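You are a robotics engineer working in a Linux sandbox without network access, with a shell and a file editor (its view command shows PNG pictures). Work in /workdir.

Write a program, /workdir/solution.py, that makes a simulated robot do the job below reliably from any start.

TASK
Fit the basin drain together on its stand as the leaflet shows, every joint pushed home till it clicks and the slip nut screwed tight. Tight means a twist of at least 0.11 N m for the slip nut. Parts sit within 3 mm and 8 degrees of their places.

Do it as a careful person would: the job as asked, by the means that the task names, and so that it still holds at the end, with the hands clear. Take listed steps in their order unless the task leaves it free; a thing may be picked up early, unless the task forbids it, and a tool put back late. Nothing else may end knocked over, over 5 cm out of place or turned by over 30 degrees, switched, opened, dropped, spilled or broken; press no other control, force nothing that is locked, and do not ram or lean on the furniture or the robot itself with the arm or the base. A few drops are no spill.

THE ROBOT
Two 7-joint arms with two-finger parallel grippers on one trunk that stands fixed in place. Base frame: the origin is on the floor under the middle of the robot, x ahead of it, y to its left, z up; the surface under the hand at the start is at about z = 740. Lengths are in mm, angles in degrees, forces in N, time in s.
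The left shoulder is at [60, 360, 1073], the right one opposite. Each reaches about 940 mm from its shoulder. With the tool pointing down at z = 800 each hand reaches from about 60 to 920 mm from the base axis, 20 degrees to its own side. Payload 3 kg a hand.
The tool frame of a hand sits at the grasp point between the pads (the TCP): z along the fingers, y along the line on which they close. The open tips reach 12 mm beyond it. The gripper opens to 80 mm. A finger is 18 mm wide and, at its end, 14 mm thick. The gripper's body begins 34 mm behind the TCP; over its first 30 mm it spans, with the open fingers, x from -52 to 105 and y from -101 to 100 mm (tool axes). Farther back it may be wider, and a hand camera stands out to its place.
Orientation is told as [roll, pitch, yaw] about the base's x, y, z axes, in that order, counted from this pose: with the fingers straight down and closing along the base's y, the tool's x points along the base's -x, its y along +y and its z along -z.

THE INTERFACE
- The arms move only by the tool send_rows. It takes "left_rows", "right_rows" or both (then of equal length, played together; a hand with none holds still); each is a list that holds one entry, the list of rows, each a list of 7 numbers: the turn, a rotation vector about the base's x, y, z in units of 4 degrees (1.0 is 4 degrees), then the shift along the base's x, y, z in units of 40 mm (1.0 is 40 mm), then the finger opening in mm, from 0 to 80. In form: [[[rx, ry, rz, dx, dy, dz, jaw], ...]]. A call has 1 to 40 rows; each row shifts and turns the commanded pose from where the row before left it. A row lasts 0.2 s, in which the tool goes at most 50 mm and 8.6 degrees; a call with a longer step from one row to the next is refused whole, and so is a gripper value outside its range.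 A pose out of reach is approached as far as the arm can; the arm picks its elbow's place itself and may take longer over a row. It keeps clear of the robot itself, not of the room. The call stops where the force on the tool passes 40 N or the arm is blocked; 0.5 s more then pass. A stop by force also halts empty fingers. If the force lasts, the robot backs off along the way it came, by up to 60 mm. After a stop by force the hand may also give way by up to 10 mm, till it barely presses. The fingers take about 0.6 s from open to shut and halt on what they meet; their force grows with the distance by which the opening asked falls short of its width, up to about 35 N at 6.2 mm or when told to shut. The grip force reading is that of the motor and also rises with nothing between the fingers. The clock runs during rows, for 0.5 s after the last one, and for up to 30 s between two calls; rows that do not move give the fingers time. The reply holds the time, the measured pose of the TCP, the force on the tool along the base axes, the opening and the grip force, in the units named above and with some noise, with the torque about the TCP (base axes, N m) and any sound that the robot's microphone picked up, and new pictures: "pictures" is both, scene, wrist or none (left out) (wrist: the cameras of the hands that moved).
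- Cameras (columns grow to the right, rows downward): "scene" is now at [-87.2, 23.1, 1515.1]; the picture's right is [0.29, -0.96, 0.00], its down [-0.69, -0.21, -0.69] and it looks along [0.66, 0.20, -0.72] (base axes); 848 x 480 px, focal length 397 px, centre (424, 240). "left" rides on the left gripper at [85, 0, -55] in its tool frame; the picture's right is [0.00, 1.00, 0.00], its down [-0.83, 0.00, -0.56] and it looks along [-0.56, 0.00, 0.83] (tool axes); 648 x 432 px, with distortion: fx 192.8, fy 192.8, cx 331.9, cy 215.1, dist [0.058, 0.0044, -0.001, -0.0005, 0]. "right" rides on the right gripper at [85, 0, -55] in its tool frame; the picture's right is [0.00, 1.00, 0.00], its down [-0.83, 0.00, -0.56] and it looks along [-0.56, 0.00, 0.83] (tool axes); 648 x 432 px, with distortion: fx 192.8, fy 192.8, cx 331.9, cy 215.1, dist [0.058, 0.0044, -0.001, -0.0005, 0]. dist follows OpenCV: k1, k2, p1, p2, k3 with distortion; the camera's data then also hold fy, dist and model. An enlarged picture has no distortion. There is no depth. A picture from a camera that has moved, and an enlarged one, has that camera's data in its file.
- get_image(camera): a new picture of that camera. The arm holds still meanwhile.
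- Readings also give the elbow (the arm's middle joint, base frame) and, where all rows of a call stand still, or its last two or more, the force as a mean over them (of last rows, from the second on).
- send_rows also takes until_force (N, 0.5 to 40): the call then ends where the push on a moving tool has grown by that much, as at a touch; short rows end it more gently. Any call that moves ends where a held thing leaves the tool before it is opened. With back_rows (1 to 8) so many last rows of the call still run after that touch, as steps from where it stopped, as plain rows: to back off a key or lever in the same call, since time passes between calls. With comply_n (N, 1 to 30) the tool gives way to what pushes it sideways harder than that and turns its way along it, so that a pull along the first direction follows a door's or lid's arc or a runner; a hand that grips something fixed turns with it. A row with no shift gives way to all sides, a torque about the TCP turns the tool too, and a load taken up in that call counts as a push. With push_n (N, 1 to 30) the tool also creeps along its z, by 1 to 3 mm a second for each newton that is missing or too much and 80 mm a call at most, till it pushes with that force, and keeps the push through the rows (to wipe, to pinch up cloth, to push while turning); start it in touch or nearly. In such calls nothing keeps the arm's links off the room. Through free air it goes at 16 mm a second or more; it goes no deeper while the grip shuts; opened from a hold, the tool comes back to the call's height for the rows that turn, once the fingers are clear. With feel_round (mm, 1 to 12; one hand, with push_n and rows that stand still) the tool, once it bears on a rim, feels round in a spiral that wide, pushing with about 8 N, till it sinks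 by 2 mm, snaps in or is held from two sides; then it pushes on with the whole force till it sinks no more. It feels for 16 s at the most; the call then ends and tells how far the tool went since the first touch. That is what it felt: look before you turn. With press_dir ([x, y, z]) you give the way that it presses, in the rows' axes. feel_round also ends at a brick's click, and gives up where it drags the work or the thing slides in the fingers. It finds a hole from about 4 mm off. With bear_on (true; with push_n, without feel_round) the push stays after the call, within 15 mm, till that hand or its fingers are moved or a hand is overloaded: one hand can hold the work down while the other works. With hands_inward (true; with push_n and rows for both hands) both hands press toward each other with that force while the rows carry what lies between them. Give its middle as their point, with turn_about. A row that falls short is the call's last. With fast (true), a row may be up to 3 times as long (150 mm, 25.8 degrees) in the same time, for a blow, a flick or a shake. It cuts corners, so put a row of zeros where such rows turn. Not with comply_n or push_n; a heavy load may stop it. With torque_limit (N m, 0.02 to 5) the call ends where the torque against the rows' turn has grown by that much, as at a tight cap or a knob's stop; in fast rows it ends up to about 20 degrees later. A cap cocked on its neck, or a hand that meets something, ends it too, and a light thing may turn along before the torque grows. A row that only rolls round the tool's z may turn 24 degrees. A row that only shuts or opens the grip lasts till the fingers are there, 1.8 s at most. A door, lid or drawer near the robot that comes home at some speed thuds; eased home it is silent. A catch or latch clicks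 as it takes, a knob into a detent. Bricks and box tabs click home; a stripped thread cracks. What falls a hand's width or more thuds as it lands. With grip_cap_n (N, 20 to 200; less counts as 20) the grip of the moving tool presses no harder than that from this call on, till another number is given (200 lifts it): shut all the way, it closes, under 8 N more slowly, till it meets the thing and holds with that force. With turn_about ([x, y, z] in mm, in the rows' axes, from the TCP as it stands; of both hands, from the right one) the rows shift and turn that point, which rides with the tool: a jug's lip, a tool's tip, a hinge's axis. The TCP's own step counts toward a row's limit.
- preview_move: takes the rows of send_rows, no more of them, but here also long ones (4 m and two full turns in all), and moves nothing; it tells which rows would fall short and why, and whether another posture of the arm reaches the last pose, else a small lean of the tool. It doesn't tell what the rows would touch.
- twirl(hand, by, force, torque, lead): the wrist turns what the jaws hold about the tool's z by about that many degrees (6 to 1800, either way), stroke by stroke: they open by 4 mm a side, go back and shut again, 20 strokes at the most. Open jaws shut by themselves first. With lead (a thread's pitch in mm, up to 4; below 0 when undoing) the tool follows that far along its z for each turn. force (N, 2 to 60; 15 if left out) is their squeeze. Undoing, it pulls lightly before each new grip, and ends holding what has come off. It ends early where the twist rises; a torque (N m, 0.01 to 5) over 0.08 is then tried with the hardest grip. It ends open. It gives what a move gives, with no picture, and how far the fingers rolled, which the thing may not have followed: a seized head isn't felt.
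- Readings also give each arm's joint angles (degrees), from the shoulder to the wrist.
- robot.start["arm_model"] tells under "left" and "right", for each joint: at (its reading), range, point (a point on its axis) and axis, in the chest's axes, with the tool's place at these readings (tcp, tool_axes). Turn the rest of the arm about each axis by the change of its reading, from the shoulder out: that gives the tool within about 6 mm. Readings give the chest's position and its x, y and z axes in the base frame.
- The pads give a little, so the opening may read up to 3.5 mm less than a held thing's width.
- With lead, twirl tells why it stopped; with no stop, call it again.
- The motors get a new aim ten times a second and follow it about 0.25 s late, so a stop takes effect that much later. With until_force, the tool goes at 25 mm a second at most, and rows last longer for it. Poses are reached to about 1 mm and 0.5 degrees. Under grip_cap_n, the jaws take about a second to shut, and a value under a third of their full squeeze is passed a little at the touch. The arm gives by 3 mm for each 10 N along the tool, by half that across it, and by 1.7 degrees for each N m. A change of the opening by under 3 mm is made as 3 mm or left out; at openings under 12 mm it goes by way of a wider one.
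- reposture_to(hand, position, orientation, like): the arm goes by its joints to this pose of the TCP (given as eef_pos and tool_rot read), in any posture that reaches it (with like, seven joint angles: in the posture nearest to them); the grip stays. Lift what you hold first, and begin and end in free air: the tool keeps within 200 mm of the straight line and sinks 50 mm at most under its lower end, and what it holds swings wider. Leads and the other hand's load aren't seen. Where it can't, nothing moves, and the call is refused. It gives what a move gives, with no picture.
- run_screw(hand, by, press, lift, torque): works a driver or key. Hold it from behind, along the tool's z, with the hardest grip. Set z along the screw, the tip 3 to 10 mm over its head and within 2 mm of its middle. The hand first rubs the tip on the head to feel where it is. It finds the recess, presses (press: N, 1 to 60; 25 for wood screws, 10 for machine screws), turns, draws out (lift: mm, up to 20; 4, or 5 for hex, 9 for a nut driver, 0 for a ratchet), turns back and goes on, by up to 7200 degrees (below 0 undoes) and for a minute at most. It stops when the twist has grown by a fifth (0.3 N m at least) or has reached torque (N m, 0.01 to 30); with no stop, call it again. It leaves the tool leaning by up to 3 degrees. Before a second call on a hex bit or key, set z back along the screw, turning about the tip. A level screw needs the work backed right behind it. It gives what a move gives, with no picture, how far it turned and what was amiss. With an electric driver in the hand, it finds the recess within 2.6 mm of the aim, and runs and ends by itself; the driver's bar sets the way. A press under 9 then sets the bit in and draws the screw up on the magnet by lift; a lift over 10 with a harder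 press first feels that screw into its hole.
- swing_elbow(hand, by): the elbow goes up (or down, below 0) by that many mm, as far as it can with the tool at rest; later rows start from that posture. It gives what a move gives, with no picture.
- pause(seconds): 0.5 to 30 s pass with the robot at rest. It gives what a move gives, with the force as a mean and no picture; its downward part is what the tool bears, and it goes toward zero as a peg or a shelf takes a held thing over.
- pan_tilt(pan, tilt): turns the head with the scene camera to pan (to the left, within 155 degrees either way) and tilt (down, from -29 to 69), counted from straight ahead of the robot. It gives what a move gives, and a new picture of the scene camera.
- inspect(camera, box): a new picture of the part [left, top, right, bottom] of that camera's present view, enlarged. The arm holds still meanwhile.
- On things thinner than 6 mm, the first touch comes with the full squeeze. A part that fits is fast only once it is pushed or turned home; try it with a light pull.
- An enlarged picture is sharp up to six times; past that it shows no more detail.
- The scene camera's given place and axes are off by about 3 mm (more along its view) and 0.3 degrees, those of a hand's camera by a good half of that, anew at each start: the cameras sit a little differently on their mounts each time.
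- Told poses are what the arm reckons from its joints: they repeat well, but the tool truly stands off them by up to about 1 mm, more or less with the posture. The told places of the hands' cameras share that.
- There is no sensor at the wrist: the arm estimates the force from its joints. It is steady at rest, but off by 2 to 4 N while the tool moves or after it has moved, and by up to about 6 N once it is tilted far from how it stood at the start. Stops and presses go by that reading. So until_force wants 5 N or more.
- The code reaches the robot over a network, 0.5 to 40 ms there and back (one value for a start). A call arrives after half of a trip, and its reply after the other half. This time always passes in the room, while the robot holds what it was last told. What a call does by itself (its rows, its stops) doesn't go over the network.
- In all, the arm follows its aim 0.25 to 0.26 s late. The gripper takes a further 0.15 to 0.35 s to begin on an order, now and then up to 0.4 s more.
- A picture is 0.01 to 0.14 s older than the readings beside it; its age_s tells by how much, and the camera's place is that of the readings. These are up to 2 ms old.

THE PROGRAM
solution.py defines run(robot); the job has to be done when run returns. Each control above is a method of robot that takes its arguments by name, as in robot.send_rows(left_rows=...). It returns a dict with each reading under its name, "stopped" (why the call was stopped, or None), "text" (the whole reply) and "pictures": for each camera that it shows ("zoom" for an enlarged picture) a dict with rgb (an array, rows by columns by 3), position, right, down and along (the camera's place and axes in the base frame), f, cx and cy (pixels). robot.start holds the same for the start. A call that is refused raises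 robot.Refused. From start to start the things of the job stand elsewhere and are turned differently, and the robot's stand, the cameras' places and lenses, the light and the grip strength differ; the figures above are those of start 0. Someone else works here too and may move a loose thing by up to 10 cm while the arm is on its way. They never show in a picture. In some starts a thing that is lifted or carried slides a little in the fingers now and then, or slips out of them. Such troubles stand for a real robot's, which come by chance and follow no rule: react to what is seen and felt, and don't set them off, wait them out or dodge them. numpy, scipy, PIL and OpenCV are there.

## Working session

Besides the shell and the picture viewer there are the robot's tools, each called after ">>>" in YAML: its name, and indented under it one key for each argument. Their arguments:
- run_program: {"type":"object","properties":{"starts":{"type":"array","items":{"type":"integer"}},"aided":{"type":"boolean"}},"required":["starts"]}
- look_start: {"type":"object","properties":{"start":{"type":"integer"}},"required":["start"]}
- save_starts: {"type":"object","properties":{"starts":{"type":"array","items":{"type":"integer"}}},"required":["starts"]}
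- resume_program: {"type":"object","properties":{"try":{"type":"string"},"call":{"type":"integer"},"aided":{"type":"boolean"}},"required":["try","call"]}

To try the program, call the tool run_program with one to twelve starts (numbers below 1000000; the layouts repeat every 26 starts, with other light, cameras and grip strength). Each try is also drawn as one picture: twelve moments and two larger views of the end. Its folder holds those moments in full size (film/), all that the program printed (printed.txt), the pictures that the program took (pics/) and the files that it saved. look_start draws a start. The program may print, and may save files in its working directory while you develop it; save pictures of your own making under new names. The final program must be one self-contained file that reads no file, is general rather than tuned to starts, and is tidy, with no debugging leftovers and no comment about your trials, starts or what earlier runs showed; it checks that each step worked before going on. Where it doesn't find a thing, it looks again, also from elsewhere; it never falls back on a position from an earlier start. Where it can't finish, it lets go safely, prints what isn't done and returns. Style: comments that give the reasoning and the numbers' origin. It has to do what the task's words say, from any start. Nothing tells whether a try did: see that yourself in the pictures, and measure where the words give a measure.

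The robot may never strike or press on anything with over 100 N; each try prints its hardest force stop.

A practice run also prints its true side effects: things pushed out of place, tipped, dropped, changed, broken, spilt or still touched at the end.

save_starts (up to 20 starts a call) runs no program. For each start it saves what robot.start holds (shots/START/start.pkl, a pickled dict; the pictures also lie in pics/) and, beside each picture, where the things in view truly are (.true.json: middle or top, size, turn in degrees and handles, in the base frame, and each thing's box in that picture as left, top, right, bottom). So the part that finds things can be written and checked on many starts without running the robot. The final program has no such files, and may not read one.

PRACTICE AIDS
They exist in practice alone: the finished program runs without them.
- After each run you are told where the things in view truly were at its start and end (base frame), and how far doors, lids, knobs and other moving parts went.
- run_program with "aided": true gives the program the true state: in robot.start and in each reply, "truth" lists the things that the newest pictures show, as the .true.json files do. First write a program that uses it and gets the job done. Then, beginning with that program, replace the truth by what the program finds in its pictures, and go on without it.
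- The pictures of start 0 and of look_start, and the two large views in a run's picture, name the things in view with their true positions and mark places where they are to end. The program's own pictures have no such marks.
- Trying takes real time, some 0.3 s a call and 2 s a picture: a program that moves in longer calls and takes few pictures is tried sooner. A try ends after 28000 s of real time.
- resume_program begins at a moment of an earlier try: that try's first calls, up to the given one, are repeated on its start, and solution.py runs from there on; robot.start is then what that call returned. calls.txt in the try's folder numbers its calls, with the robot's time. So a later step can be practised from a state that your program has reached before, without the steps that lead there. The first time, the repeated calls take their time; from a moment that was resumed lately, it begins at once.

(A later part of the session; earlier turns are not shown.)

```bash
cd /workdir/dev; sed -n 1,450p e_job.py
```

```text
# ------------------------------------------------------------------------------------------ robot

class Trouble(Exception):
    """A step did not work out; the job takes a fresh look and tries again."""


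HANDS = ('left', 'right')
PARKED = {'left': (450, 480, 1170), 'right': (450, -330, 1150)}  # there neither arm hides the bench from the head


def other(hand):
    return HANDS[hand == 'left']


class Load:
    """A part in a hand: hold is its pose in the tool frame, width the one at which it is gripped."""

    def __init__(self, hand, name, hold, width):
        self.hand, self.name, self.hold, self.width, self.part = hand, name, hold, width, PARTS[name]
        self.tried, self.failures = False, 0  # whether it has touched its joint, and how often fitting it was broken off

    def balls(self):
        return balls_at(self.hold[None], load_balls(self.part))[0]


class Body:
    """The robot's calls, in terms of poses."""

    def __init__(self, robot):
        self.robot, self.now = robot, dict(robot.start)
        chest = pose(np.array(self.now['chest axes']).T, self.now['chest position'])
        self.arms = {hand: Arm(self.now['arm_model'][hand], chest) for hand in HANDS}
        self.lenses = dict(self.now['pictures'])
        self.mounts = {hand: inv(self.tool(hand)) @ self.camera_pose(hand) for hand in HANDS}
        self.jaws = {hand: 80.0 for hand in HANDS}
        self.offsets = {}  # how far each hand's camera sits off its told place, in the tool frame
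        self.load = None
        self.heard = ''  # the sounds since this was last emptied

    def camera_pose(self, camera):
        lens = self.lenses[camera]
        return pose(np.array([lens['right'], lens['down'], lens['along']]).T, lens['position'])

    def tool(self, hand):
        R = Rotation.from_euler('xyz', self.now[hand + '_tool_rot'], degrees=True).as_matrix()
        return pose(R @ TOOL_DOWN, self.now[hand + '_eef_pos'])

    def joints(self, hand):
        return np.array(self.now[hand + '_joint angles'], float)

    def width(self, hand):
        return float(self.now[hand + '_grip_width'])

    def carries(self, hand):
        return self.load is not None and self.load.hand == hand

    def carried(self):
        """The pose of the part that is being carried."""
        return self.tool(self.load.hand) @ self.load.hold

    def hand_balls(self, hand):
        return np.vstack([hand_balls(self.width(hand))] + ([self.load.balls()] if self.carries(hand) else []))

    def balls(self, hand, Q=None):
        """The arm, its hand and its load as balls, as they stand or in each of the postures Q."""
        tools, links = self.arms[hand].balls(self.joints(hand)[None] if Q is None else Q)
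        return np.concatenate([links, balls_at(tools, self.hand_balls(hand))], 1)

    def call(self, control, **arguments):
        try:
            reply = getattr(self.robot, control)(**arguments)
        except self.robot.Refused as refusal:
            raise Trouble(f'{control} was refused: {refusal}') from None
        self.now.update(reply)
        self.heard += ''.join(line for line in reply['text'].splitlines() if line.startswith('heard'))
        if self.load and self.width(self.load.hand) < self.load.width - 12:
            self.load = None
            raise Trouble('the part slipped out of the fingers')
        return reply

    def rows(self, hand, count, turn_by=np.zeros(3), shift_by=np.zeros(3), **options):
        row = [*map(float, turn_by / 4 / count), *map(float, shift_by / 40 / count), float(self.jaws[hand])]
        return self.call('send_rows', **{hand + '_rows': [[row] * count]}, pictures='none', **options)

    def move(self, hand, T, pace=20.0, spin=6.0, about=np.zeros(3), **options):
        """Straight to the pose T, by pace mm or spin degrees a row; tells why the move was stopped, if it was.

        about: the point of the tool frame that goes straight while the tool turns.
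        """
        tool = self.tool(hand)
        shift_by, turn_by = gap(tool @ shift(about), T @ shift(about))
        count = int(np.clip(np.ceil(max(norm(shift_by) / pace, norm(turn_by) / spin)), 1, 40))
        if about.any():
            options['turn_about'] = (tool[:3, :3] @ about).tolist()
        return self.rows(hand, count, turn_by, shift_by, **options)['stopped']

    def aim(self, hand, T, within=0.6, tries=2):
        """Takes out what is left after a move, which ends up to 1 mm and 0.5 degrees off; a degree counts as 2 mm."""
        for _ in range(tries):
            shift_by, turn_by = gap(self.tool(hand), T)
            if max(norm(shift_by), 2 * norm(turn_by)) > within:
                self.move(hand, T)

    def set_jaws(self, hand, opening):
        if opening > 0 and self.carries(hand):
            self.load = None
        if opening != self.jaws[hand]:
            self.jaws[hand] = opening
            self.rows(hand, 1)

    def grip(self, hand, width):
        self.set_jaws(hand, 0)
        if not -5 < self.width(hand) - width < 2:  # the pads give by up to 3.5 mm
            raise Trouble('the fingers did not close on the part')

    def press(self, hand, way, force, count, **options):
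        """An arm that presses down also thrusts outward, by 0.3 of the force; leaning the way inward by 0.15 takes that out."""
        outward = unit((self.tool(hand)[:3, 3] - self.arms[hand].points[0]) * [1, 1, 0])
        self.rows(hand, count, push_n=force, press_dir=unit(way + 0.15 * way[2] * outward).tolist(), **options)

    def swing(self, hand, q):
        """To the posture q, in pieces short enough for the arm to go straight in its joints."""
        start = self.joints(hand)
        change = np.abs(q - start)
        pieces = 1 + int(max(change[:6].max() / 50, change[6] / 120))
        for posture in np.linspace(start, q, pieces + 1)[1:] if change.max() > 3.5 else ():
            T = self.arms[hand].chain(posture[None])[0][0]
            R = T[:3, :3] @ TOOL_DOWN
            angles = [heading(R[2, :0:-1]), -float(np.degrees(np.arcsin(np.clip(R[2, 0], -1, 1)))), heading(R[:, 0])]
            reply = self.call('reposture_to', hand=hand, position=T[:3, 3].tolist(), orientation=angles, like=posture.tolist())
            if reply['stopped']:
                self.bumped(hand)

    def bumped(self, hand):
        """Something is there that the cameras missed: for the rest of the step, that slant of the tool is shunned."""
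        self.arms[hand].whim += self.tool(hand)[:3, :3]
        raise Trouble(f'the {hand} arm met something on its way')

    def enlarge(self, camera, low, high):
        """The enlarged picture of what lies between two directions (right, down; per unit of depth)."""
        lens = self.lenses[camera]
        size = lens['rgb'].shape[1::-1]
        low, high = (np.clip(np.array([lens['cx'], lens['cy']]) + lens['f'] * np.array(d), 0, size) for d in (low, high))
        if (high - low).min() < 20:
            raise Trouble('the camera does not see that place')
        return self.call('inspect', camera=camera, box=[int(c) for c in (*low, *high)])['pictures']['zoom']

    def look(self, hand, P, margin):
        """A view of the hand's camera that holds the points P with margin mm round them."""
        q = place(inv(self.tool(hand) @ self.mounts[hand]), P)
        depth = np.maximum(q[:, 2:], 30)
        picture = self.enlarge(hand, ((q[:, :2] - margin) / depth).min(0), ((q[:, :2] + margin) / depth).max(0))
        view = View([picture], hand_shape(self.width(hand) + 1).at(self.tool(hand)))
        view.eye += self.tool(hand)[:3, :3] @ self.offsets.get(hand, np.zeros(3))
        return view

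    def see_fingers(self, hand):
        """The hand's camera sits up to 5 mm off its told place; the open fingers show by how much."""
        tool, shape = self.tool(hand), finger_edges(self.width(hand))
        view = View([self.enlarge(hand, (-0.77, 0.05), (0.77, 0.62))])
        slides = np.mgrid[-8:9:2.0, -6:7:2.0, -8:9:2.0].reshape(3, -1).T @ tool[:3, :3].T
        scores = view.along_creases(view.creases(tool[:3, 3]), *view.outline(shape.at(tool), Shape()), slides)
        likely = slides[np.argsort(-scores)[:40]]
        fits = [settle(view, shape, moved(tool, slide), (9, 9, 9, 0.01, 0.01, 0.01), Shape(), 2.0) for slide in likely]
        T, edges = max(fits, key=lambda result: result[1])
        if edges > 0.65:
            self.offsets[hand] = -(inv(tool) @ T)[:3, 3]

    def overview(self):
        """The work area from the head, in two enlarged halves: about 0.9 mm a pixel."""
        if norm(np.subtract(self.now['head pan, tilt'], (0, 42))) > 1:
            self.lenses['scene'] = self.call('pan_tilt', pan=0, tilt=42)['pictures']['scene']
        return View([self.enlarge('scene', (left, -0.18), (left + 0.665, 0.196)) for left in (-0.82, -0.34)])


# -------------------------------------------------------------------------------------- workplace

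# Merits: what counts as a glimpse of a part, as enough to show that it is still there, and as leaving no doubt.
# The wood's edges can pass for a part up to 0.5, and the chrome tailpiece, which mirrors the wood, may get no more.
FOUND, SURE, PLAIN = 0.38, 0.5, 0.65
WORK_AREA = (480, -320, 1150, 830)  # of the bench, as (x, y, x, y)
LOOKOUTS = (('left', 230), ('left', 540), ('right', -90))  # each hand sees a strip of it 440 mm wide
# The surest first: what is found is left out of the picture when the next is sought.
SEARCH_ORDER = ('medium pipe', 'long pipe', 'short pipe', 'cap', 'trap', 'stand', 'tee', 'adapter', 'leaflet',
                'slip nut', 'tailpiece')


class Workplace(Body):
    """Knows what stands where, and moves the arms round it."""

    def __init__(self, robot):
        super().__init__(robot)
        self.parts = dict(PARTS)  # the stand's entry grows by what is fitted
        self.at = {}              # the poses of the stand, the leaflet and the loose parts
        self.fitted = {}          # the fitted parts' poses in the stand's frame
        self.lost = set()         # what the hands' cameras have to seek, as the head is not sure of it or was wrong about it
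        self.rough = set()        # what only the head has seen: its camera is off by up to 25 mm on the bench
        self.bias = np.zeros(3)   # that error, as far as the hands' cameras have shown it
        self.slack = 0.0          # how much of the room wanted the present plan gives up
        self.wall = self.front = None  # the y of the wall on the left, and the x from which on the bench is known to be

    def attach(self, name, seat):
        """Takes down where a part sits on the stand; None, that it doesn't."""
        self.fitted = {part: T for part, T in {**self.fitted, name: seat}.items() if T is not None}
        self.parts['stand'] = make_stand(self.assembly())

    def assembly(self, *but):
        return sum((PARTS[name].shape.at(T) for name, T in self.fitted.items() if name not in but), Shape())

    def shapes(self, *but):
        return [self.parts[name].shape.at(T) for name, T in self.at.items() if name not in but]

    def others(self, *but):
        return sum(self.shapes(*but), Shape())

    def room(self, hand, *but, also=(), slack=0.0):
        clutter = Shape().box([450, -900, BENCH_Z], [1200, -330, BENCH_Z + 100])  # somebody else's things lie there
        things = [*self.shapes(*but), *also, clutter, Balls(self.balls(other(hand))[0])]
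        return Room(things, self.wall or np.inf, self.slack + slack)

    def travel(self, hand, q):
        route = find_route(self.arms[hand], self.room(hand), self.joints(hand), q, self.hand_balls(hand))
        if route is None:
            raise Trouble('no free way for the arm')
        for posture in route:
            self.swing(hand, posture)

    def park(self, hand, spot=None):
        """Takes the arm out of the head's view; but a load stays low over the bench, in case it should slip."""
        T = self.tool(hand)
        if self.wall is None and T[1, 3] > 600:  # it may start between two studs of the wall: straight out of there first
            self.move(hand, moved(T, (600 - T[1, 3]) * EY))
        if not self.carries(hand):
            return self.travel(hand, self.arms[hand].solve(pose(TOOL_DOWN, spot or PARKED[hand])[None])[0][0])
        side = self.wall - 190 if hand == 'left' else -210
        tools = np.array([pose(R, (self.front + x, side, z)) for R in (T[:3, :3], TOOL_DOWN)
                          for x in (120, 170) for z in range(860, 1100, 40)])
        costs, postures = rate(self.arms[hand], self.room(hand, slack=-15), [(tools, self.hand_balls(hand))])
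        if np.isfinite(costs).any():
            self.travel(hand, postures[(costs + tools[:, 2, 3] / 100).argmin()])

    def seek(self, view, name, area):
        if name != 'leaflet':  # only that stands beyond the hands' reach
            area = (*area[:2], min(area[2], 1000), area[3])
        return search(view, self.parts[name], self.others(name), area)

    def survey(self):
        """Parks the arms and finds every thing afresh, as somebody may have moved it; with a load, only the stand."""
        for hand in HANDS:
            self.park(hand)
            if hand not in self.offsets and self.jaws[hand] == 80:
                self.see_fingers(hand)
        view = self.overview()
        view.eye += self.bias
        settled = {*self.fitted, *{'leaflet'} & set(self.at)}  # later on, the drain hides too much of the leaflet
        names = ['stand'] if self.load else [name for name in SEARCH_ORDER if name not in settled]
        merits = dict.fromkeys(names, 0.0)
        for name in filter(self.at.__contains__, names):
            seen, merits[name] = confirm(view, self.parts[name], self.at[name], self.others(name), reach=9.0)
            if merits[name] >= SURE and norm(gap(self.at[name], seen)[0]) > 6:
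                self.at[name] = seen
                self.rough.add(name)
            if view.in_sight(self.parts[name].face.at(self.at[name]), self.others(name)) < 0.8:
                merits[name] = max(merits[name], SURE - 0.05)  # partly hidden, it stays there till surely seen elsewhere
        for name in names:
            if merits[name] < SURE:
                T, merit = self.seek(view, name, WORK_AREA)
                if merit >= np.clip(merits[name] + 0.1, FOUND, SURE):
                    self.at[name], merits[name] = T, merit
                    self.rough.add(name)
                self.lost = self.lost | {name} if merits[name] < PLAIN else self.lost - {name}
        if self.wall is None:
            self.wall = wall_line(view, self.others())
        if self.front is None and 'stand' in self.at:
            with contextlib.suppress(Trouble):  # this shows the head's error before a hand comes near to anything
                self.see_stand('left', PARTS['stand'].shape.skin())
        self.look_out(merits)
        self.need('stand', 'leaflet')
        self.front = self.front or self.others().skin()[:, 0].min()

    def look_out(self, merits):
        """The hands' cameras seek what the head is not sure of, first where it is thought to be."""
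        hunches = {name: place(self.at[name], PARTS[name].middle[None])[0] for name in self.lost & set(self.at)}
        for hand, y in sorted(LOOKOUTS, key=lambda strip: min((abs(strip[1] - p[1]) for p in hunches.values()), default=0)):
            missing = [name for name in merits if name in self.lost]
            if missing and not self.carries(hand):
                self.park(hand, (600, y, 1120))
                area = (WORK_AREA[0], y - 220, WORK_AREA[2], y + 220)
                corners = [[x, side, BENCH_Z] for x in (520, 950) for side in area[1::2]]
                view = self.look(hand, np.array(corners + [[900, y, BENCH_Z + 110]]), 30)  # and the tallest part's top
                for name in missing:
                    T, merit = self.seek(view, name, area)
                    if merit >= FOUND and norm(place(T, PARTS[name].middle[None])[0] - hunches.get(name, np.inf)) < 25:
                        merit += 0.2  # two views hardly err alike
                    if merit >= max(merits[name] + 0.05, FOUND):
                        self.at[name], merits[name] = T, merit
                        self.rough.discard(name)
                    if merits[name] >= PLAIN:
                        self.lost.discard(name)
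                self.park(hand)

    def need(self, *names):
        for name in names:
            if name not in self.at:
                raise Trouble(f'the {name} is nowhere to be seen')

    def note(self, name, T):
        """Takes down a pose seen by a hand.  What the head got wrong here, it got wrong for the neighbours too."""
        error = gap(self.at[name], T)[0] * [1, 1, 0]
        if name in self.rough and norm(error) < (15 if self.bias.any() else 45):  # more than that, and it was moved
            self.bias += error
            self.wall += error[1]
            for neighbour in self.rough:
                self.at[neighbour] = moved(self.at[neighbour], error)
        self.rough.discard(name)
        self.lost.discard(name)
        self.at[name] = T

    def see_part(self, hand, name):
        """Refines the pose of a part on the bench with the hand's camera."""
        part, was = PARTS[name], self.at[name]
        x, y, _ = place(was, part.middle[None])[0]
        view = self.look(hand, place(was, part.skin), 22)
        T, merit = search(view, part, self.others(name), (x - 25, y - 25, x + 26, y + 26), expected=was)
        if merit < FOUND:
            del self.at[name]
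            self.lost.add(name)
            raise Trouble(f'the {name} is not where it was')
        self.note(name, part.nearest(T, was))

    def see_stand(self, hand, near, margin=50, turned=1.0):
        """Refines the stand's pose with the hand's camera, by what lies round the points near (in its frame).

        turned: by how many degrees its heading may be off.
        """
        T = self.at['stand']
        T = shift([*T[:2, 3], BENCH_Z]) @ turn(EZ, heading(T[:3, 0]))
        view = self.look(hand, place(T, near), margin)
        others = self.others('stand') + (self.load.part.shape.at(self.carried()) if self.load else Shape())
        shape, pivot = self.parts['stand'].shape, place(T, near).mean(0)
        height = 0.25 if hand in self.offsets else 2.0  # it stands on the bench: what is in doubt is the camera's height

        def fit(guess):
            return settle(view, shape, guess, (10, 10, height, 0.1, 0.1, turned), others, 7.0, pivot=pivot)

        slides = np.mgrid[-36:37:3.0, -36:37:3.0, 0:1].reshape(3, -1).T
        P, across = view.outline(shape.at(T), others)
        slide = slides[view.along_creases(view.creases(pivot), P, across, slides).argmax()] if len(P) else slides[0]
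        still, slid = fit(T), fit(moved(T, slide))
        T, edges = slid if slid[1] > still[1] + 0.03 else still
        if edges < 0.4:
            raise Trouble('the stand is not where it was')
        self.note('stand', T)
        return view

    def see_joint(self, hand, name):
        """Where the part has to go, going by what it is fitted onto: the parts sit up to 2 degrees askew in each other."""
        joint = JOINTS[name]
        if name == 'tee':  # it stays as it is turned, and half a degree is 2 mm at the trap's far end
            self.see_stand(hand, PARTS['stand'].shape.skin(), 10)
        view = self.see_stand(hand, place(joint.seat, PARTS[name].skin), turned=0.01 if name == 'tee' else 1.0)
        stand = self.at['stand']
        if joint.onto == 'stand':
            return stand @ joint.seat
        mouth, was = place(stand, joint.mouth(PARTS[name])[None]), stand @ self.fitted[joint.onto]
        others = self.others('stand') + self.assembly(joint.onto).at(stand) + PARTS[name].shape.at(self.carried())
        T = settle(view, PARTS[joint.onto].shape, was, (1.2, 1.2, 1.2, 2, 2, 2), others, 3.0, pivot=mouth[0])[0]
        way, tilt = stand[:3, :3] @ joint.way, gap(was, T)[1]
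        tilt -= way * (tilt @ way)
        # The joint's play takes up the first degree, so that the errors don't add up along the drain.
        seat = turn(unit(tilt), max(norm(tilt) - 1, 0), mouth[0]) @ stand @ joint.seat
        return moved(seat, (place(T @ inv(was), mouth) - mouth)[0])

    def see_hold(self):
        """Refines the load's pose in the hand, and tells whether it was seen to sit much as reckoned.

        Between flat pads a part can slide and swivel, but hardly move across them.
        """
        load, tool = self.load, self.tool(self.load.hand)
        view = self.look(load.hand, place(self.carried(), load.part.skin), 15)

        def in_sight(hold):
            return view.outline(load.part.shape.at(tool @ hold), Shape())

        def on_pads(holds):
            """The pads' corners are 13 mm from their middle; the tee and the trap can't slide far."""
            pads = place(inv(holds), PADS[None])[..., 0, :]
            if load.part.is_round:
                return norm(pads[..., :2], axis=-1) < 13
            return norm(pads - place(inv(load.hold), PADS[None]), axis=-1) < 30

        def fit(hold, reach, play=(5, 2, 5, 1.5, 6, 3)):
            """Far from the old hold it has to fit better; and it gains nothing by showing little of the part."""
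            T, edges = settle(view, load.part.shape, tool @ hold, play, Shape(), reach, tool[:3, :3], tool[:3, 3])
            hold = inv(tool) @ T
            edges *= on_pads(hold).all() * min(len(in_sight(hold)[0]) / (0.8 * len(in_sight(load.hold)[0]) + 1), 1)
            across = place(hold @ inv(load.hold), PADS[None])[0, 1]
            return edges - 0.002 * norm(gap(load.hold, hold)[1]) - 0.02 * abs(across), edges, hold

        def best(fits):
            return max(fits, key=lambda result: result[0])

        creases, guesses = view.creases(tool[:3, 3]), []
        grid = np.mgrid[-45:46:3.0, 0:1, -45:46:3.0].reshape(3, -1).T
        for angle in range(-60, 61, 4):
            hold = turn(EY, angle, PADS) @ load.hold
            P, across = in_sight(hold)
            slides = grid[on_pads(moved(np.tile(hold, (len(grid), 1, 1)), grid))]
            if len(P):
                thinned = np.diff(np.floor(np.cumsum(view.shares(P)) / 1.5), prepend=-1) > 0
                scores = view.along_creases(creases, P[thinned], across[thinned], slides @ tool[:3, :3].T)
                guesses.append((scores.max() * np.sqrt(thinned.sum()), moved(hold, slides[scores.argmax()])))
        guesses.sort(key=lambda guess: -guess[0])
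        shifted = best(fit(hold, 6) for hold in [load.hold] + [hold for _, hold in guesses[:6]])
        for _ in range(3):  # a rim may have been taken for its neighbour: nearer, farther or swivelled may fit better
            hold, sight = shifted[2], unit(place(shifted[2], load.part.middle[None])[0] - HAND_CAMERA)
            better = best(fit(moved(turn(EY, angle, hold[:3, 3]) @ hold, by * sight), 3)
                          for angle, by in ((-4, 0), (4, 0), (0, -5), (0, 5)))
            if better[0] < shifted[0] + 0.005:
                break
            shifted = better
        still = fit(load.hold, 3, (2, 2, 2, 1, 1, 1))
        _, edges, hold = shifted if shifted[0] > still[0] + 0.04 else still
        if edges < 0.4:
            return False
        shift_by, turn_by = gap(load.hold, hold)
        load.hold = load.part.nearest(hold, load.hold)
        return norm(shift_by) < 3 and norm(turn_by) < 2


# -------------------------------------------------------------------------------------------- job

class Job(Workplace):
    def __init__(self, robot):
        super().__init__(robot)
        self.retreats = {}  # for a hand that is in among things, the pose from which it came
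        self.cleared = set()  # the parts that have been moved out of the way
        self.drawn = np.zeros(3)  # how far the stand has been drawn from its place

    def approach(self, hand, T, back=HOVER - 15):
        """From the hover to a pose next to things: slowly, so that a touch ends the move gently."""
        self.move(hand, backed(T, back))
        self.retreats[hand] = self.tool(hand)
        if self.move(hand, T, until_force=14):
            self.bumped(hand)
        self.aim(hand, T, 1.0)

    def let_go(self, hand):
```

```bash
cd /workdir/dev; sed -n 451,903p e_job.py
```

```text
        self.set_jaws(hand, min(80.0, self.width(hand) + 16))
        self.move(hand, backed(self.tool(hand), BACK_OFF))
        self.retreats.pop(hand, None)

    def back_away(self):
        """Brings the hands out from among things; a carried part stays in its hand."""
        for hand in sorted(self.retreats, reverse=True):
            if not self.carries(hand) and self.jaws[hand] == 0 and self.width(hand) > 10:
                self.set_jaws(hand, min(80.0, self.width(hand) + 16))
            self.move(hand, self.retreats.pop(hand), pace=8)

    # ---- taking a part

    def stand_slides(self, by, *but):
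        """Whether the stand has room to be drawn that far."""
        feet = place(self.at['stand'], np.mgrid[-70:276:23, -65:66:26, 15:16].reshape(3, -1).T)
        swept = np.vstack([feet + share * by for share in np.linspace(1, 0, int(norm(by) / 35), endpoint=False)])
        return self.others('stand', *but).distance(swept).min() > 8 and swept[:, 0].min() > self.front - 20

    def stand_places(self, name):
        """Where the stand may be for this joint, with a cost.  For a level one it can be drawn toward the right arm."""
        stand = self.at['stand']
        pulls = [(stand @ turn(EZ, angle))[:3, 0] * by for angle in (0, -25, -50) for by in (36, 71, 106) if JOINTS[name].level]
        return [(stand, 0.0)] + [(moved(stand, by), 0.5 + norm(by) / 100) for by in pulls if self.stand_slides(by, name)]

    def rate_fits(self, hand, name, rate_at):
        """For each place of the stand: that place, and what rate_at(arm, room, seat, stations) says with its cost added."""
        joint = JOINTS[name]
        if joint.level and hand == 'left':  # it has to hold the stand
            return
        for stand, extra in self.stand_places(name):
            room = self.room(hand, name, 'stand', also=[self.parts['stand'].shape.at(stand)], slack=SLACK if self.load else 0.0)
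            stations = functools.partial(fit_stations, way=stand[:3, :3] @ joint.way, depth=joint.depth)
            costs, *rest = rate_at(self.arms[hand], room, stand @ joint.seat, stations)
            yield stand, costs + extra, *rest

    def fit_costs(self, hand, name):
        """What it costs that hand to fit the part, for each kind of grasp."""
        grasps = grasps_of(name)

        def rate_at(arm, room, seat, stations):
            return rate_grasps(arm, room, grasps, seat[None], stations)

        tables = [costs[0] for _, costs, _ in self.rate_fits(hand, name, rate_at)]
        return grasps.by_kind(np.min([np.full(len(grasps.poses), np.inf), *tables], axis=0))

    def plan(self, name, to_fit=True, drag=False):
        """Where nothing can be done with all the room wanted, some of that is given up."""
        free = np.zeros(grasps_of(name).kinds.max() + 1)
        for self.slack in (0.0, SLACK):
            costs = {hand: self.fit_costs(hand, name) if to_fit else free for hand in HANDS}
            if any(np.isfinite(costs[hand]).any() for hand in HANDS):
                rooms = {hand: self.room(hand, name) for hand in HANDS}
                plan = (plan_drag if drag else plan_pick)(self.arms, rooms, name, self.at[name], costs, self.front)
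                if plan:
                    return plan
        return None

    def make_way(self, name):
        """Where no grasp serves: moves a loose part, the stand or the part itself; the least bother first."""
        if not (self.clear_away(name) or self.stand_aside(name) or self.drag(name)
                or self.clear_away(name, drag=True) or self.stand_aside(name, drag=True)):
            raise Trouble(f'no way to take the {name}')
        self.survey()

    def clear_away(self, name, drag=False):
        """If the loose parts are what keeps the hands from this one, puts the nearest elsewhere; tells whether it did."""
        loose = {part: self.at.pop(part) for part in list(self.at) if part in JOINTS and part != name}
        helps = self.plan(name, drag=drag)
        self.at.update(loose)
        if helps:
            ends = place(np.array([self.at[name], self.at['stand'] @ JOINTS[name].seat]), PARTS[name].middle[None])[:, 0]
            for part in sorted(loose, key=lambda part: PARTS[part].shape.at(loose[part]).distance(ends).min()):
                if part not in self.cleared and self.plan(part, to_fit=False):
                    self.cleared.add(part)
                    self.take(part, to_fit=False)
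                    self.put_down()
                    return True
        return False

    def drag(self, name):
        """Draws the part with the fingertips to where it is better placed; False if that can't be done."""
        plan = self.plan(name, drag=True)
        if plan is None:
            return False
        hand, hold, pull, posture = plan
        self.set_jaws(hand, ASTRIDE)
        self.travel(hand, posture)
        self.see_part(hand, name)
        self.approach(hand, moved(self.at[name] @ hold, 20 * EZ), HOVER - 30)
        self.move(hand, moved(self.at[name] @ hold, -8 * EZ), pace=2, until_force=5)
        self.rows(hand, 2, shift_by=-2 * EZ)  # some 10 N; held at that height, the arm can't sink if the tips slide off
        self.rows(hand, 40, shift_by=pull)
        self.retreats[hand] = moved(self.tool(hand), 45 * EZ)
        self.at[name] = moved(self.at[name], pull)
        self.back_away()
        return True

    def stand_aside(self, name, drag=False):
        """The drain may keep the arm from a part that fell behind it: draws the stand nearer if that helps."""
        stand = self.at['stand']
        for by in np.array([[-80, 0, 0], [-140, 0, 0], [-110, 110, 0], [-110, -110, 0], [-30, 170, 0]]):
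            if 'tee' in self.fitted and self.stand_slides(by):
                self.at['stand'] = moved(stand, by)
                helps = self.plan(name, drag=drag)
                self.at['stand'] = stand
                if helps:
                    self.slide_stand(by)
                    return True
        return False

    def take(self, name, to_fit=True):
        """Picks the part up.  Where that grasp doesn't serve to fit it, gives the poses to put it down in."""
        grasps = grasps_of(name)
        for _ in range(6):
            self.need(name)
            plan = self.plan(name, to_fit)
            if plan is None:
                self.make_way(name)
                continue
            hand, index, posture, places = plan
            width = grasps.widths[index]
            self.park(other(hand))
            self.set_jaws(hand, open_for(width))
            self.travel(hand, posture)
            self.see_part(hand, name)
            tool = self.at[name] @ grasps.poses[index]
            shift_by, turn_by = gap(self.tool(hand), backed(tool, HOVER))
            costs = rate(self.arms[hand], self.room(hand, name, slack=SLACK), pick_stations(tool[None], width))[0]
            if norm(shift_by) < 25 and norm(turn_by) < 12 and np.isfinite(costs[0]):
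                break
        else:
            raise Trouble(f'no settled way to take the {name}')
        self.approach(hand, tool)
        self.grip(hand, width)
        self.load = Load(hand, name, inv(self.tool(hand)) @ self.at.pop(name), width)
        del self.retreats[hand]
        self.move(hand, moved(self.tool(hand), 40 * EZ), pace=10)
        self.see_hold()
        return places

    def put_down(self, places=None):
        """Sets the load down in the first of the poses that the arm manages well, or wherever there is room."""
        load, hand = self.load, self.load.hand
        room = self.room(hand, slack=SLACK)
        anywhere = places is None
        if anywhere:
            places = np.concatenate(list(spare_places(room, load.part, self.front)))
        alike = grasps_of(load.name).alike
        tools = (places[:, None] @ alike).reshape(-1, 4, 4) @ inv(load.hold)
        path = pick_stations(moved(tools, (8 if anywhere else 2) * EZ), load.width)[::-1]
        costs, postures = rate(self.arms[hand], room, path)
        costs += np.repeat(np.linspace(0, 1.5, len(places)), len(alike))
        if not np.isfinite(costs).any():
            if anywhere:
                raise Trouble(f'no place to put the {load.name} down')
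            return self.put_down()
        goal = tools[costs.argmin()] @ load.hold
        self.travel(hand, postures[costs.argmin()])
        self.see_hold()
        tool = load.part.nearest(goal, self.carried()) @ inv(load.hold)
        if not self.move(hand, moved(tool, 12 * EZ), pace=5, until_force=10):
            self.move(hand, moved(tool, -8 * EZ), pace=2, until_force=5)
        self.at[load.name] = goal
        self.let_go(hand)
        self.park(hand)

    # ---- fitting it

    def steady_stand(self, by, keep_clear=()):
        """The left hand takes the tee, as the stand slides at 5 N, and draws the stand that far."""
        grasps, tee = grasps_of('tee'), self.fitted['tee']
        room = self.room('left', also=[Balls(balls - [*by, -10]) for balls in keep_clear])

        def stations(tools, width):  # where the stand has been drawn to, only the arm's reach and its wrist count
            wrist = hand_balls(width)[-3:]
            return pick_stations(tools, width)[:3] + [(backed(moved(tools, by), back), wrist) for back in (0, BACK_OFF)]

        costs, postures = rate_grasps(self.arms['left'], room, grasps, (self.at['stand'] @ tee)[None], stations)
        index = (costs[0] + np.abs(grasps.poses[:, 2, 3] - 7.2) / 60).argmin()  # best at the height of the push
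        if np.isinf(costs[0, index]):
            raise Trouble('no way to hold the stand')
        self.set_jaws('left', open_for(grasps.widths[index]))
        self.travel('left', postures[0, index])
        self.see_stand('left', place(tee, PARTS['tee'].skin))
        self.approach('left', self.at['stand'] @ tee @ grasps.poses[index])
        self.grip('left', grasps.widths[index])
        self.draw_stand(by)

    def draw_stand(self, by):
        """Slides the stand, which the left hand holds."""
        if norm(by) > 20:
            was = self.tool('left')
            self.move('left', moved(was, by), pace=5, until_force=20)
            by = gap(was, self.tool('left'))[0] * [1, 1, 0]
            self.at['stand'], self.retreats['left'] = moved(self.at['stand'], by), moved(self.retreats['left'], by)
            self.drawn += by

    def slide_stand(self, by):
        if norm(by) > 20:
            self.steady_stand(by)
            self.let_go('left')
            self.see_stand('left', PARTS['stand'].shape.skin(), turned=4.0)  # it turns a little as it slides

    def vantage(self, tool, posture):
        """A posture near the tool's pose from which its camera sees the joint past the load and the fingers."""
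        load, hand = self.load, self.load.hand
        stand = self.parts['stand'].shape.at(self.at['stand'])
        seated = load.part.shape.at(self.at['stand'] @ JOINTS[load.name].seat)
        steps = np.array([tool[:3, :3] @ [0, side, -back] + up * EZ
                          for back in (0, 70, 140) for side in (0, -60, 60, -110, 110) for up in (25, 60)])
        tools = moved(np.tile(tool, (len(steps), 1, 1)), steps)
        postures, free = self.arms[hand].solve(tools, posture)
        room = self.room(hand)
        free &= room.clearance(self.arms[hand].balls(postures)[1]) > 0
        for share in (0.25, 0.5, 0.75, 1.0):  # the way from there to the joint is straight
            free &= room.around(moved(tools, (share - 1) * steps), self.hand_balls(hand)) > 8 * share

        def in_sight(i):
            camera = tools[i] @ self.mounts[hand]
            P = stand.outline(camera[:3, 3])[0]
            P = P[seated.distance(P) < 35]
            q = place(inv(camera), P)
            screen = (hand_shape(load.width) + load.part.shape.at(load.hold)).at(tools[i]) + self.others('stand')
            seen = (np.abs(q[:, :2]) < q[:, 2:] * [1.3, 0.9]).all(1) & ~screen.hides(P, camera[:3, 3])
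            return seen.mean() - (norm(steps[i]) + 3 * steps[i] @ self.arms[hand].whim[0]) / 600

        return postures[max(np.flatnonzero(free), key=in_sight, default=0)]

    def bring(self):
        """Carries the load to where its hand sees the joint; False if it can't be fitted as it is held."""
        load, hand = self.load, self.load.hand

        def rate_at(arm, room, seat, stations):
            path = stations(seat @ grasps_of(load.name).alike @ inv(load.hold), load.width)
            return *rate(arm, room, path), np.array([tools for tools, _ in path])

        options = [(costs.min(), stand, postures[costs.argmin()], paths[:, costs.argmin()])
                   for stand, costs, postures, paths in self.rate_fits(hand, load.name, rate_at)]
        cost, stand, posture, path = min(options, key=lambda option: option[0], default=(np.inf, None, None, None))
        if np.isinf(cost):
            return False
        if JOINTS[load.name].level:
            self.park(hand)
            self.steady_stand(gap(self.at['stand'], stand)[0], self.balls(hand, self.arms[hand].solve(path, posture)[0]))
        self.travel(hand, self.vantage(path[0], posture))
        return True

    def line_up(self, seat, way):
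        """Holds the load before its joint; gives the tool's pose at home, and whether the load had shifted in the fingers."""
        load, hand = self.load, self.load.hand
        for looks in range(4):
            home = load.part.nearest(seat, self.carried()) @ inv(load.hold)
            if not self.arms[hand].solve(moved(home, (GIVE - 2 * SLACK) * way)[None], self.joints(hand))[1][0]:
                raise Trouble(f'the joint is out of reach as the {load.name} sits in the fingers')
            self.retreats.setdefault(hand, self.tool(hand))
            if self.move(hand, moved(home, -(JOINTS[load.name].depth + STAND_OFF) * way), pace=12, until_force=20):
                raise Trouble(f'the {load.name} met something on its way')
            self.retreats[hand] = self.tool(hand)
            if self.see_hold():
                return load.part.nearest(seat, self.carried()) @ inv(load.hold), looks > 0
        raise Trouble(f'the {load.name} does not keep still in the fingers')

    def feel_in(self, seat, way):
        """Feels for the way in by light touches, which drag nothing sideways; gives the tool's pose at home.

        The part may shift in the fingers meanwhile, so it is looked at again after every five
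        touches, and when it sticks half way.
        """
        load, hand, depth = self.load, self.load.hand, JOINTS[self.load.name].depth
        across = unit(np.cross(way, seat[:3, 3] - (self.tool(hand) @ self.mounts[hand])[:3, 3]))
        k, stuck = 0, False
        for _ in TOUCHES:
            if k % 5 == 0 or stuck:
                home, shifted = self.line_up(seat, way)
                if shifted:  # then the last touches told nothing
                    k, stuck = k - 3 if k > 5 else 0, False
            load.tried, aim = True, moved(home, TOUCHES[k] @ [np.cross(across, way), across])
            self.move(hand, moved(aim, -(depth + 6) * way), pace=5)
            self.aim(hand, moved(aim, -(depth + 6) * way), 0.8 if k else 0.5)
            self.move(hand, moved(aim, 2 * way), pace=0.8, until_force=6)  # faster, and the lag would add 10 N
            short = gap(self.tool(hand), home)[0] @ way
            if short < (depth - 5 if stuck else 7):
                return home
            stuck = short < depth - 5
            k += not stuck
        raise Trouble(f'the {load.name} found no way in')

    def click(self, home, way):
        """Pushes till the joint clicks and stays so; tells whether it did."""
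        load, hand = self.load, self.load.hand

        def is_fast():
            return self.heard.rfind('snap') > self.heard.rfind('pop')

        for attempt in range(3):
            if attempt:  # let go, the part finds the socket's line; and taken higher, the fingertips can't be what bears
                self.set_jaws(hand, self.width(hand) + 8)
                self.move(hand, moved(self.tool(hand), -2 * way))
                self.grip(hand, load.width)
                self.load, load.hold = load, inv(self.tool(hand)) @ moved(self.tool(hand) @ load.hold, 2 * way)
            for force in (18, 30, 30):  # a joint takes up to 25 N, and friction some more
                if not is_fast():
                    self.press(hand, way, force, 8)
            if attempt and not is_fast():
                self.rows(hand, 4, shift_by=2 * way)  # up to 7 N more
            self.press(hand, way, 5, 8)  # else the arm would spring forward when the fingers open
            jammed = gap(self.tool(hand), home)[0] @ way > 5 + 2 * attempt  # that far out, it would fall if let go
            if is_fast() or jammed:
                break
        return is_fast()

    def push_home(self):
        load, hand, joint = self.load, self.load.hand, JOINTS[self.load.name]
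        self.see_hold()
        seat = self.see_joint(hand, load.name)  # one camera, held one way, sees joint and load: its errors cancel
        way = (seat @ inv(joint.seat))[:3, :3] @ joint.way
        self.heard = ''
        home = self.feel_in(seat, way)

        def short_by():
            return gap(self.tool(hand), home)[0] @ way

        self.retreats[hand] = moved(self.tool(hand), (short_by() - joint.depth - STAND_OFF) * way)
        for _ in range(5) if load.name == 'tee' and 'snap' not in self.heard else ():
            astray = gap(self.tool(hand), home)[1][2]
            if abs(astray) > 0.2:
                self.move(hand, turn(EZ, astray, self.carried()[:3, 3]) @ self.tool(hand))
        if load.name == 'tailpiece':  # it has no click, but a ledge stops it
            self.press(hand, way, 8, 10)
        if not (self.click(home, way) if joint.clicks else load.name == 'slip nut' or abs(short_by()) < 4):
            raise Trouble(f'the {load.name} did not go home')
        self.attach(load.name, NUT_LOOSE if load.name == 'slip nut' else joint.seat)
        self.let_go(hand)
        if load.name == 'tailpiece':
            self.see_tailpiece(hand)
        if joint.level:
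            self.park(hand)
            self.draw_stand(-self.drawn)
            self.let_go('left')

    def see_tailpiece(self, hand):
        """Checks that it stands on the ledge; if it stands higher, it is a loose part again."""
        part, seat = PARTS['tailpiece'], self.at['stand'] @ JOINTS['tailpiece'].seat
        view = self.look(hand, place(seat, part.skin), 20)
        rest = self.assembly('tailpiece').at(self.at['stand'])
        T, edges = settle(view, part.shape, seat, (2, 2, 6, 2, 2, 2), rest, 6.0)
        if edges < 0.45 or T[2, 3] > seat[2, 3] + 5:
            self.attach('tailpiece', None)
            if edges >= 0.45:
                self.at['tailpiece'] = T
            raise Trouble('the tailpiece does not stand in the adapter')

    def fit(self, name):
        if self.load:  # if it did not go in though no shift shows, or again and again, the bench sets it straight
            self.load.failures += 1
            if self.load.name != name or self.load.failures > 2 or self.load.tried and self.see_hold():
                self.put_down()
        for _ in range(4):
            places = None if self.load else self.take(name)
            if places is None and self.bring():
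                return self.push_home()
            self.put_down(places)
        raise Trouble(f'no grasp serves to fit the {name}')

    # ---- screwing the nut down

    def see_nut(self, hand):
        """Refines the stand's pose, and tells how far the nut has gone down the thread."""
        nut = PARTS['slip nut']
        view = self.see_stand(hand, place(NUT_LOOSE, nut.skin), turned=4.0)
        rest = make_stand(self.assembly('slip nut')).shape.at(self.at['stand'])
        guesses = [self.at['stand'] @ NUT_LOOSE @ shift(-down * EZ) for down in (0, NUT_TRAVEL / 2, NUT_TRAVEL)]
        fits = [settle(view, nut.shape, guess, (0.5, 0.5, 5, 0.3, 0.3, 0.1), rest, 4.0) for guess in guesses]
        T, edges = max(fits, key=lambda result: result[1])
        if edges < 0.4:
            raise Trouble('the slip nut is not on its thread')
        self.attach('slip nut', shift([*NUT_LOOSE[:2, 3], (inv(self.at['stand']) @ T)[2, 3]]))
        return NUT_LOOSE[2, 3] - self.fitted['slip nut'][2, 3]

    def wind(self, hand, first, arc, down):
        """Turns the nut on by some 300 degrees, in strokes from the pose first less down; tells whether it came tight.

        The torque's reading wanders by up to 0.3 N m, so a rise of 0.4 N m is at least the 0.11 asked.
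        It counts only where it stops two strokes running at their outset.  They are slow, as the stop
        comes 0.25 s late, and from about 1 N m on the stand turns along.
        """
        axis, stalls, turned = NUT_AHEAD * EZ, 0, 0.0
        self.approach(hand, moved(first, -down * EZ))
        for _ in range(300 // arc + 4):
            self.grip(hand, 54)
            start = self.tool(hand)
            stopped = self.move(hand, turn(EZ, -arc, place(start, axis[None])[0]) @ start, spin=2, about=axis, torque_limit=0.4)
            angle = norm(gap(start, self.tool(hand))[1])
            turned, stalls = turned + angle, stalls + 1 if stopped and angle < 12 else 0
            self.set_jaws(hand, NUT_OPEN)
            self.move(hand, moved(first, -min(down + NUT_PITCH * turned / 360, NUT_TRAVEL) * EZ), about=axis)
            if stalls == 2 or turned > 280 and not stopped:
                break
        self.back_away()
        return stalls == 2

    def tighten(self):
        def centre():  # high on the nut: the adapter's collar below is just as wide
            return place(self.at['stand'] @ NUT_LOOSE, np.zeros((1, 3)))[0] * [1, 1, 0] + (BENCH_Z + NUT_LOOSE[2, 3] + 14) * EZ

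        stand = make_stand(self.assembly('slip nut')).shape.at(self.at['stand'])
        for self.slack in (0.0, SLACK):
            plan = plan_strokes(self.arms, {hand: self.room(hand, 'stand', also=[stand]) for hand in HANDS}, centre())
            if plan:
                break
        else:
            raise Trouble('no way to turn the slip nut')
        hand, first, arc, posture = plan
        was, stalled = centre(), False
        self.travel(hand, posture)
        for _ in range(8):  # the strokes nudge the stand, so it is looked at again and again
            self.set_jaws(hand, 72)
            down = float(np.clip(self.see_nut(hand), 0, NUT_TRAVEL))
            if stalled and down > NUT_TRAVEL - 2.5:
                return
            stalled = self.wind(hand, moved(first, centre() - was), arc, down)
        raise Trouble('the slip nut did not come tight')

    # ---- the whole

    def persist(self, step, tries=8):
        """Does a step after a fresh look at the bench, again if need be; gives what stands in its way, or None."""
        chance = np.random.default_rng(0)
        for failures in range(tries):
            for arm in self.arms.values():  # one failure may be bad luck; after two, other grasps and views are tried
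                arm.whim = arm.whim * (failures > 0) + chance.normal(0, 0.35, (3, 3)) * (failures > 1)
            try:
                self.back_away()
                self.survey()
                return step()
            except Trouble as trouble:
                print(f'Setback: {trouble}.')
                last = trouble
        return last


def run(robot):
    job = Job(robot)
    steps = [(f'fit the {name}', functools.partial(job.fit, name)) for name in JOINTS]
    steps.insert(list(JOINTS).index('slip nut') + 1, ('tighten the slip nut', job.tighten))
    steps.append(('put the stand back', lambda: job.slide_stand(-job.drawn)))
    for done, (_, step) in enumerate(steps):
        trouble = job.persist(step)
        if trouble:
            print(f'Stopped, as {trouble}.  Not done:', '; '.join(words for words, _ in steps[done:]))
            break
    job.persist(lambda: job.load and job.put_down(), tries=2)
```

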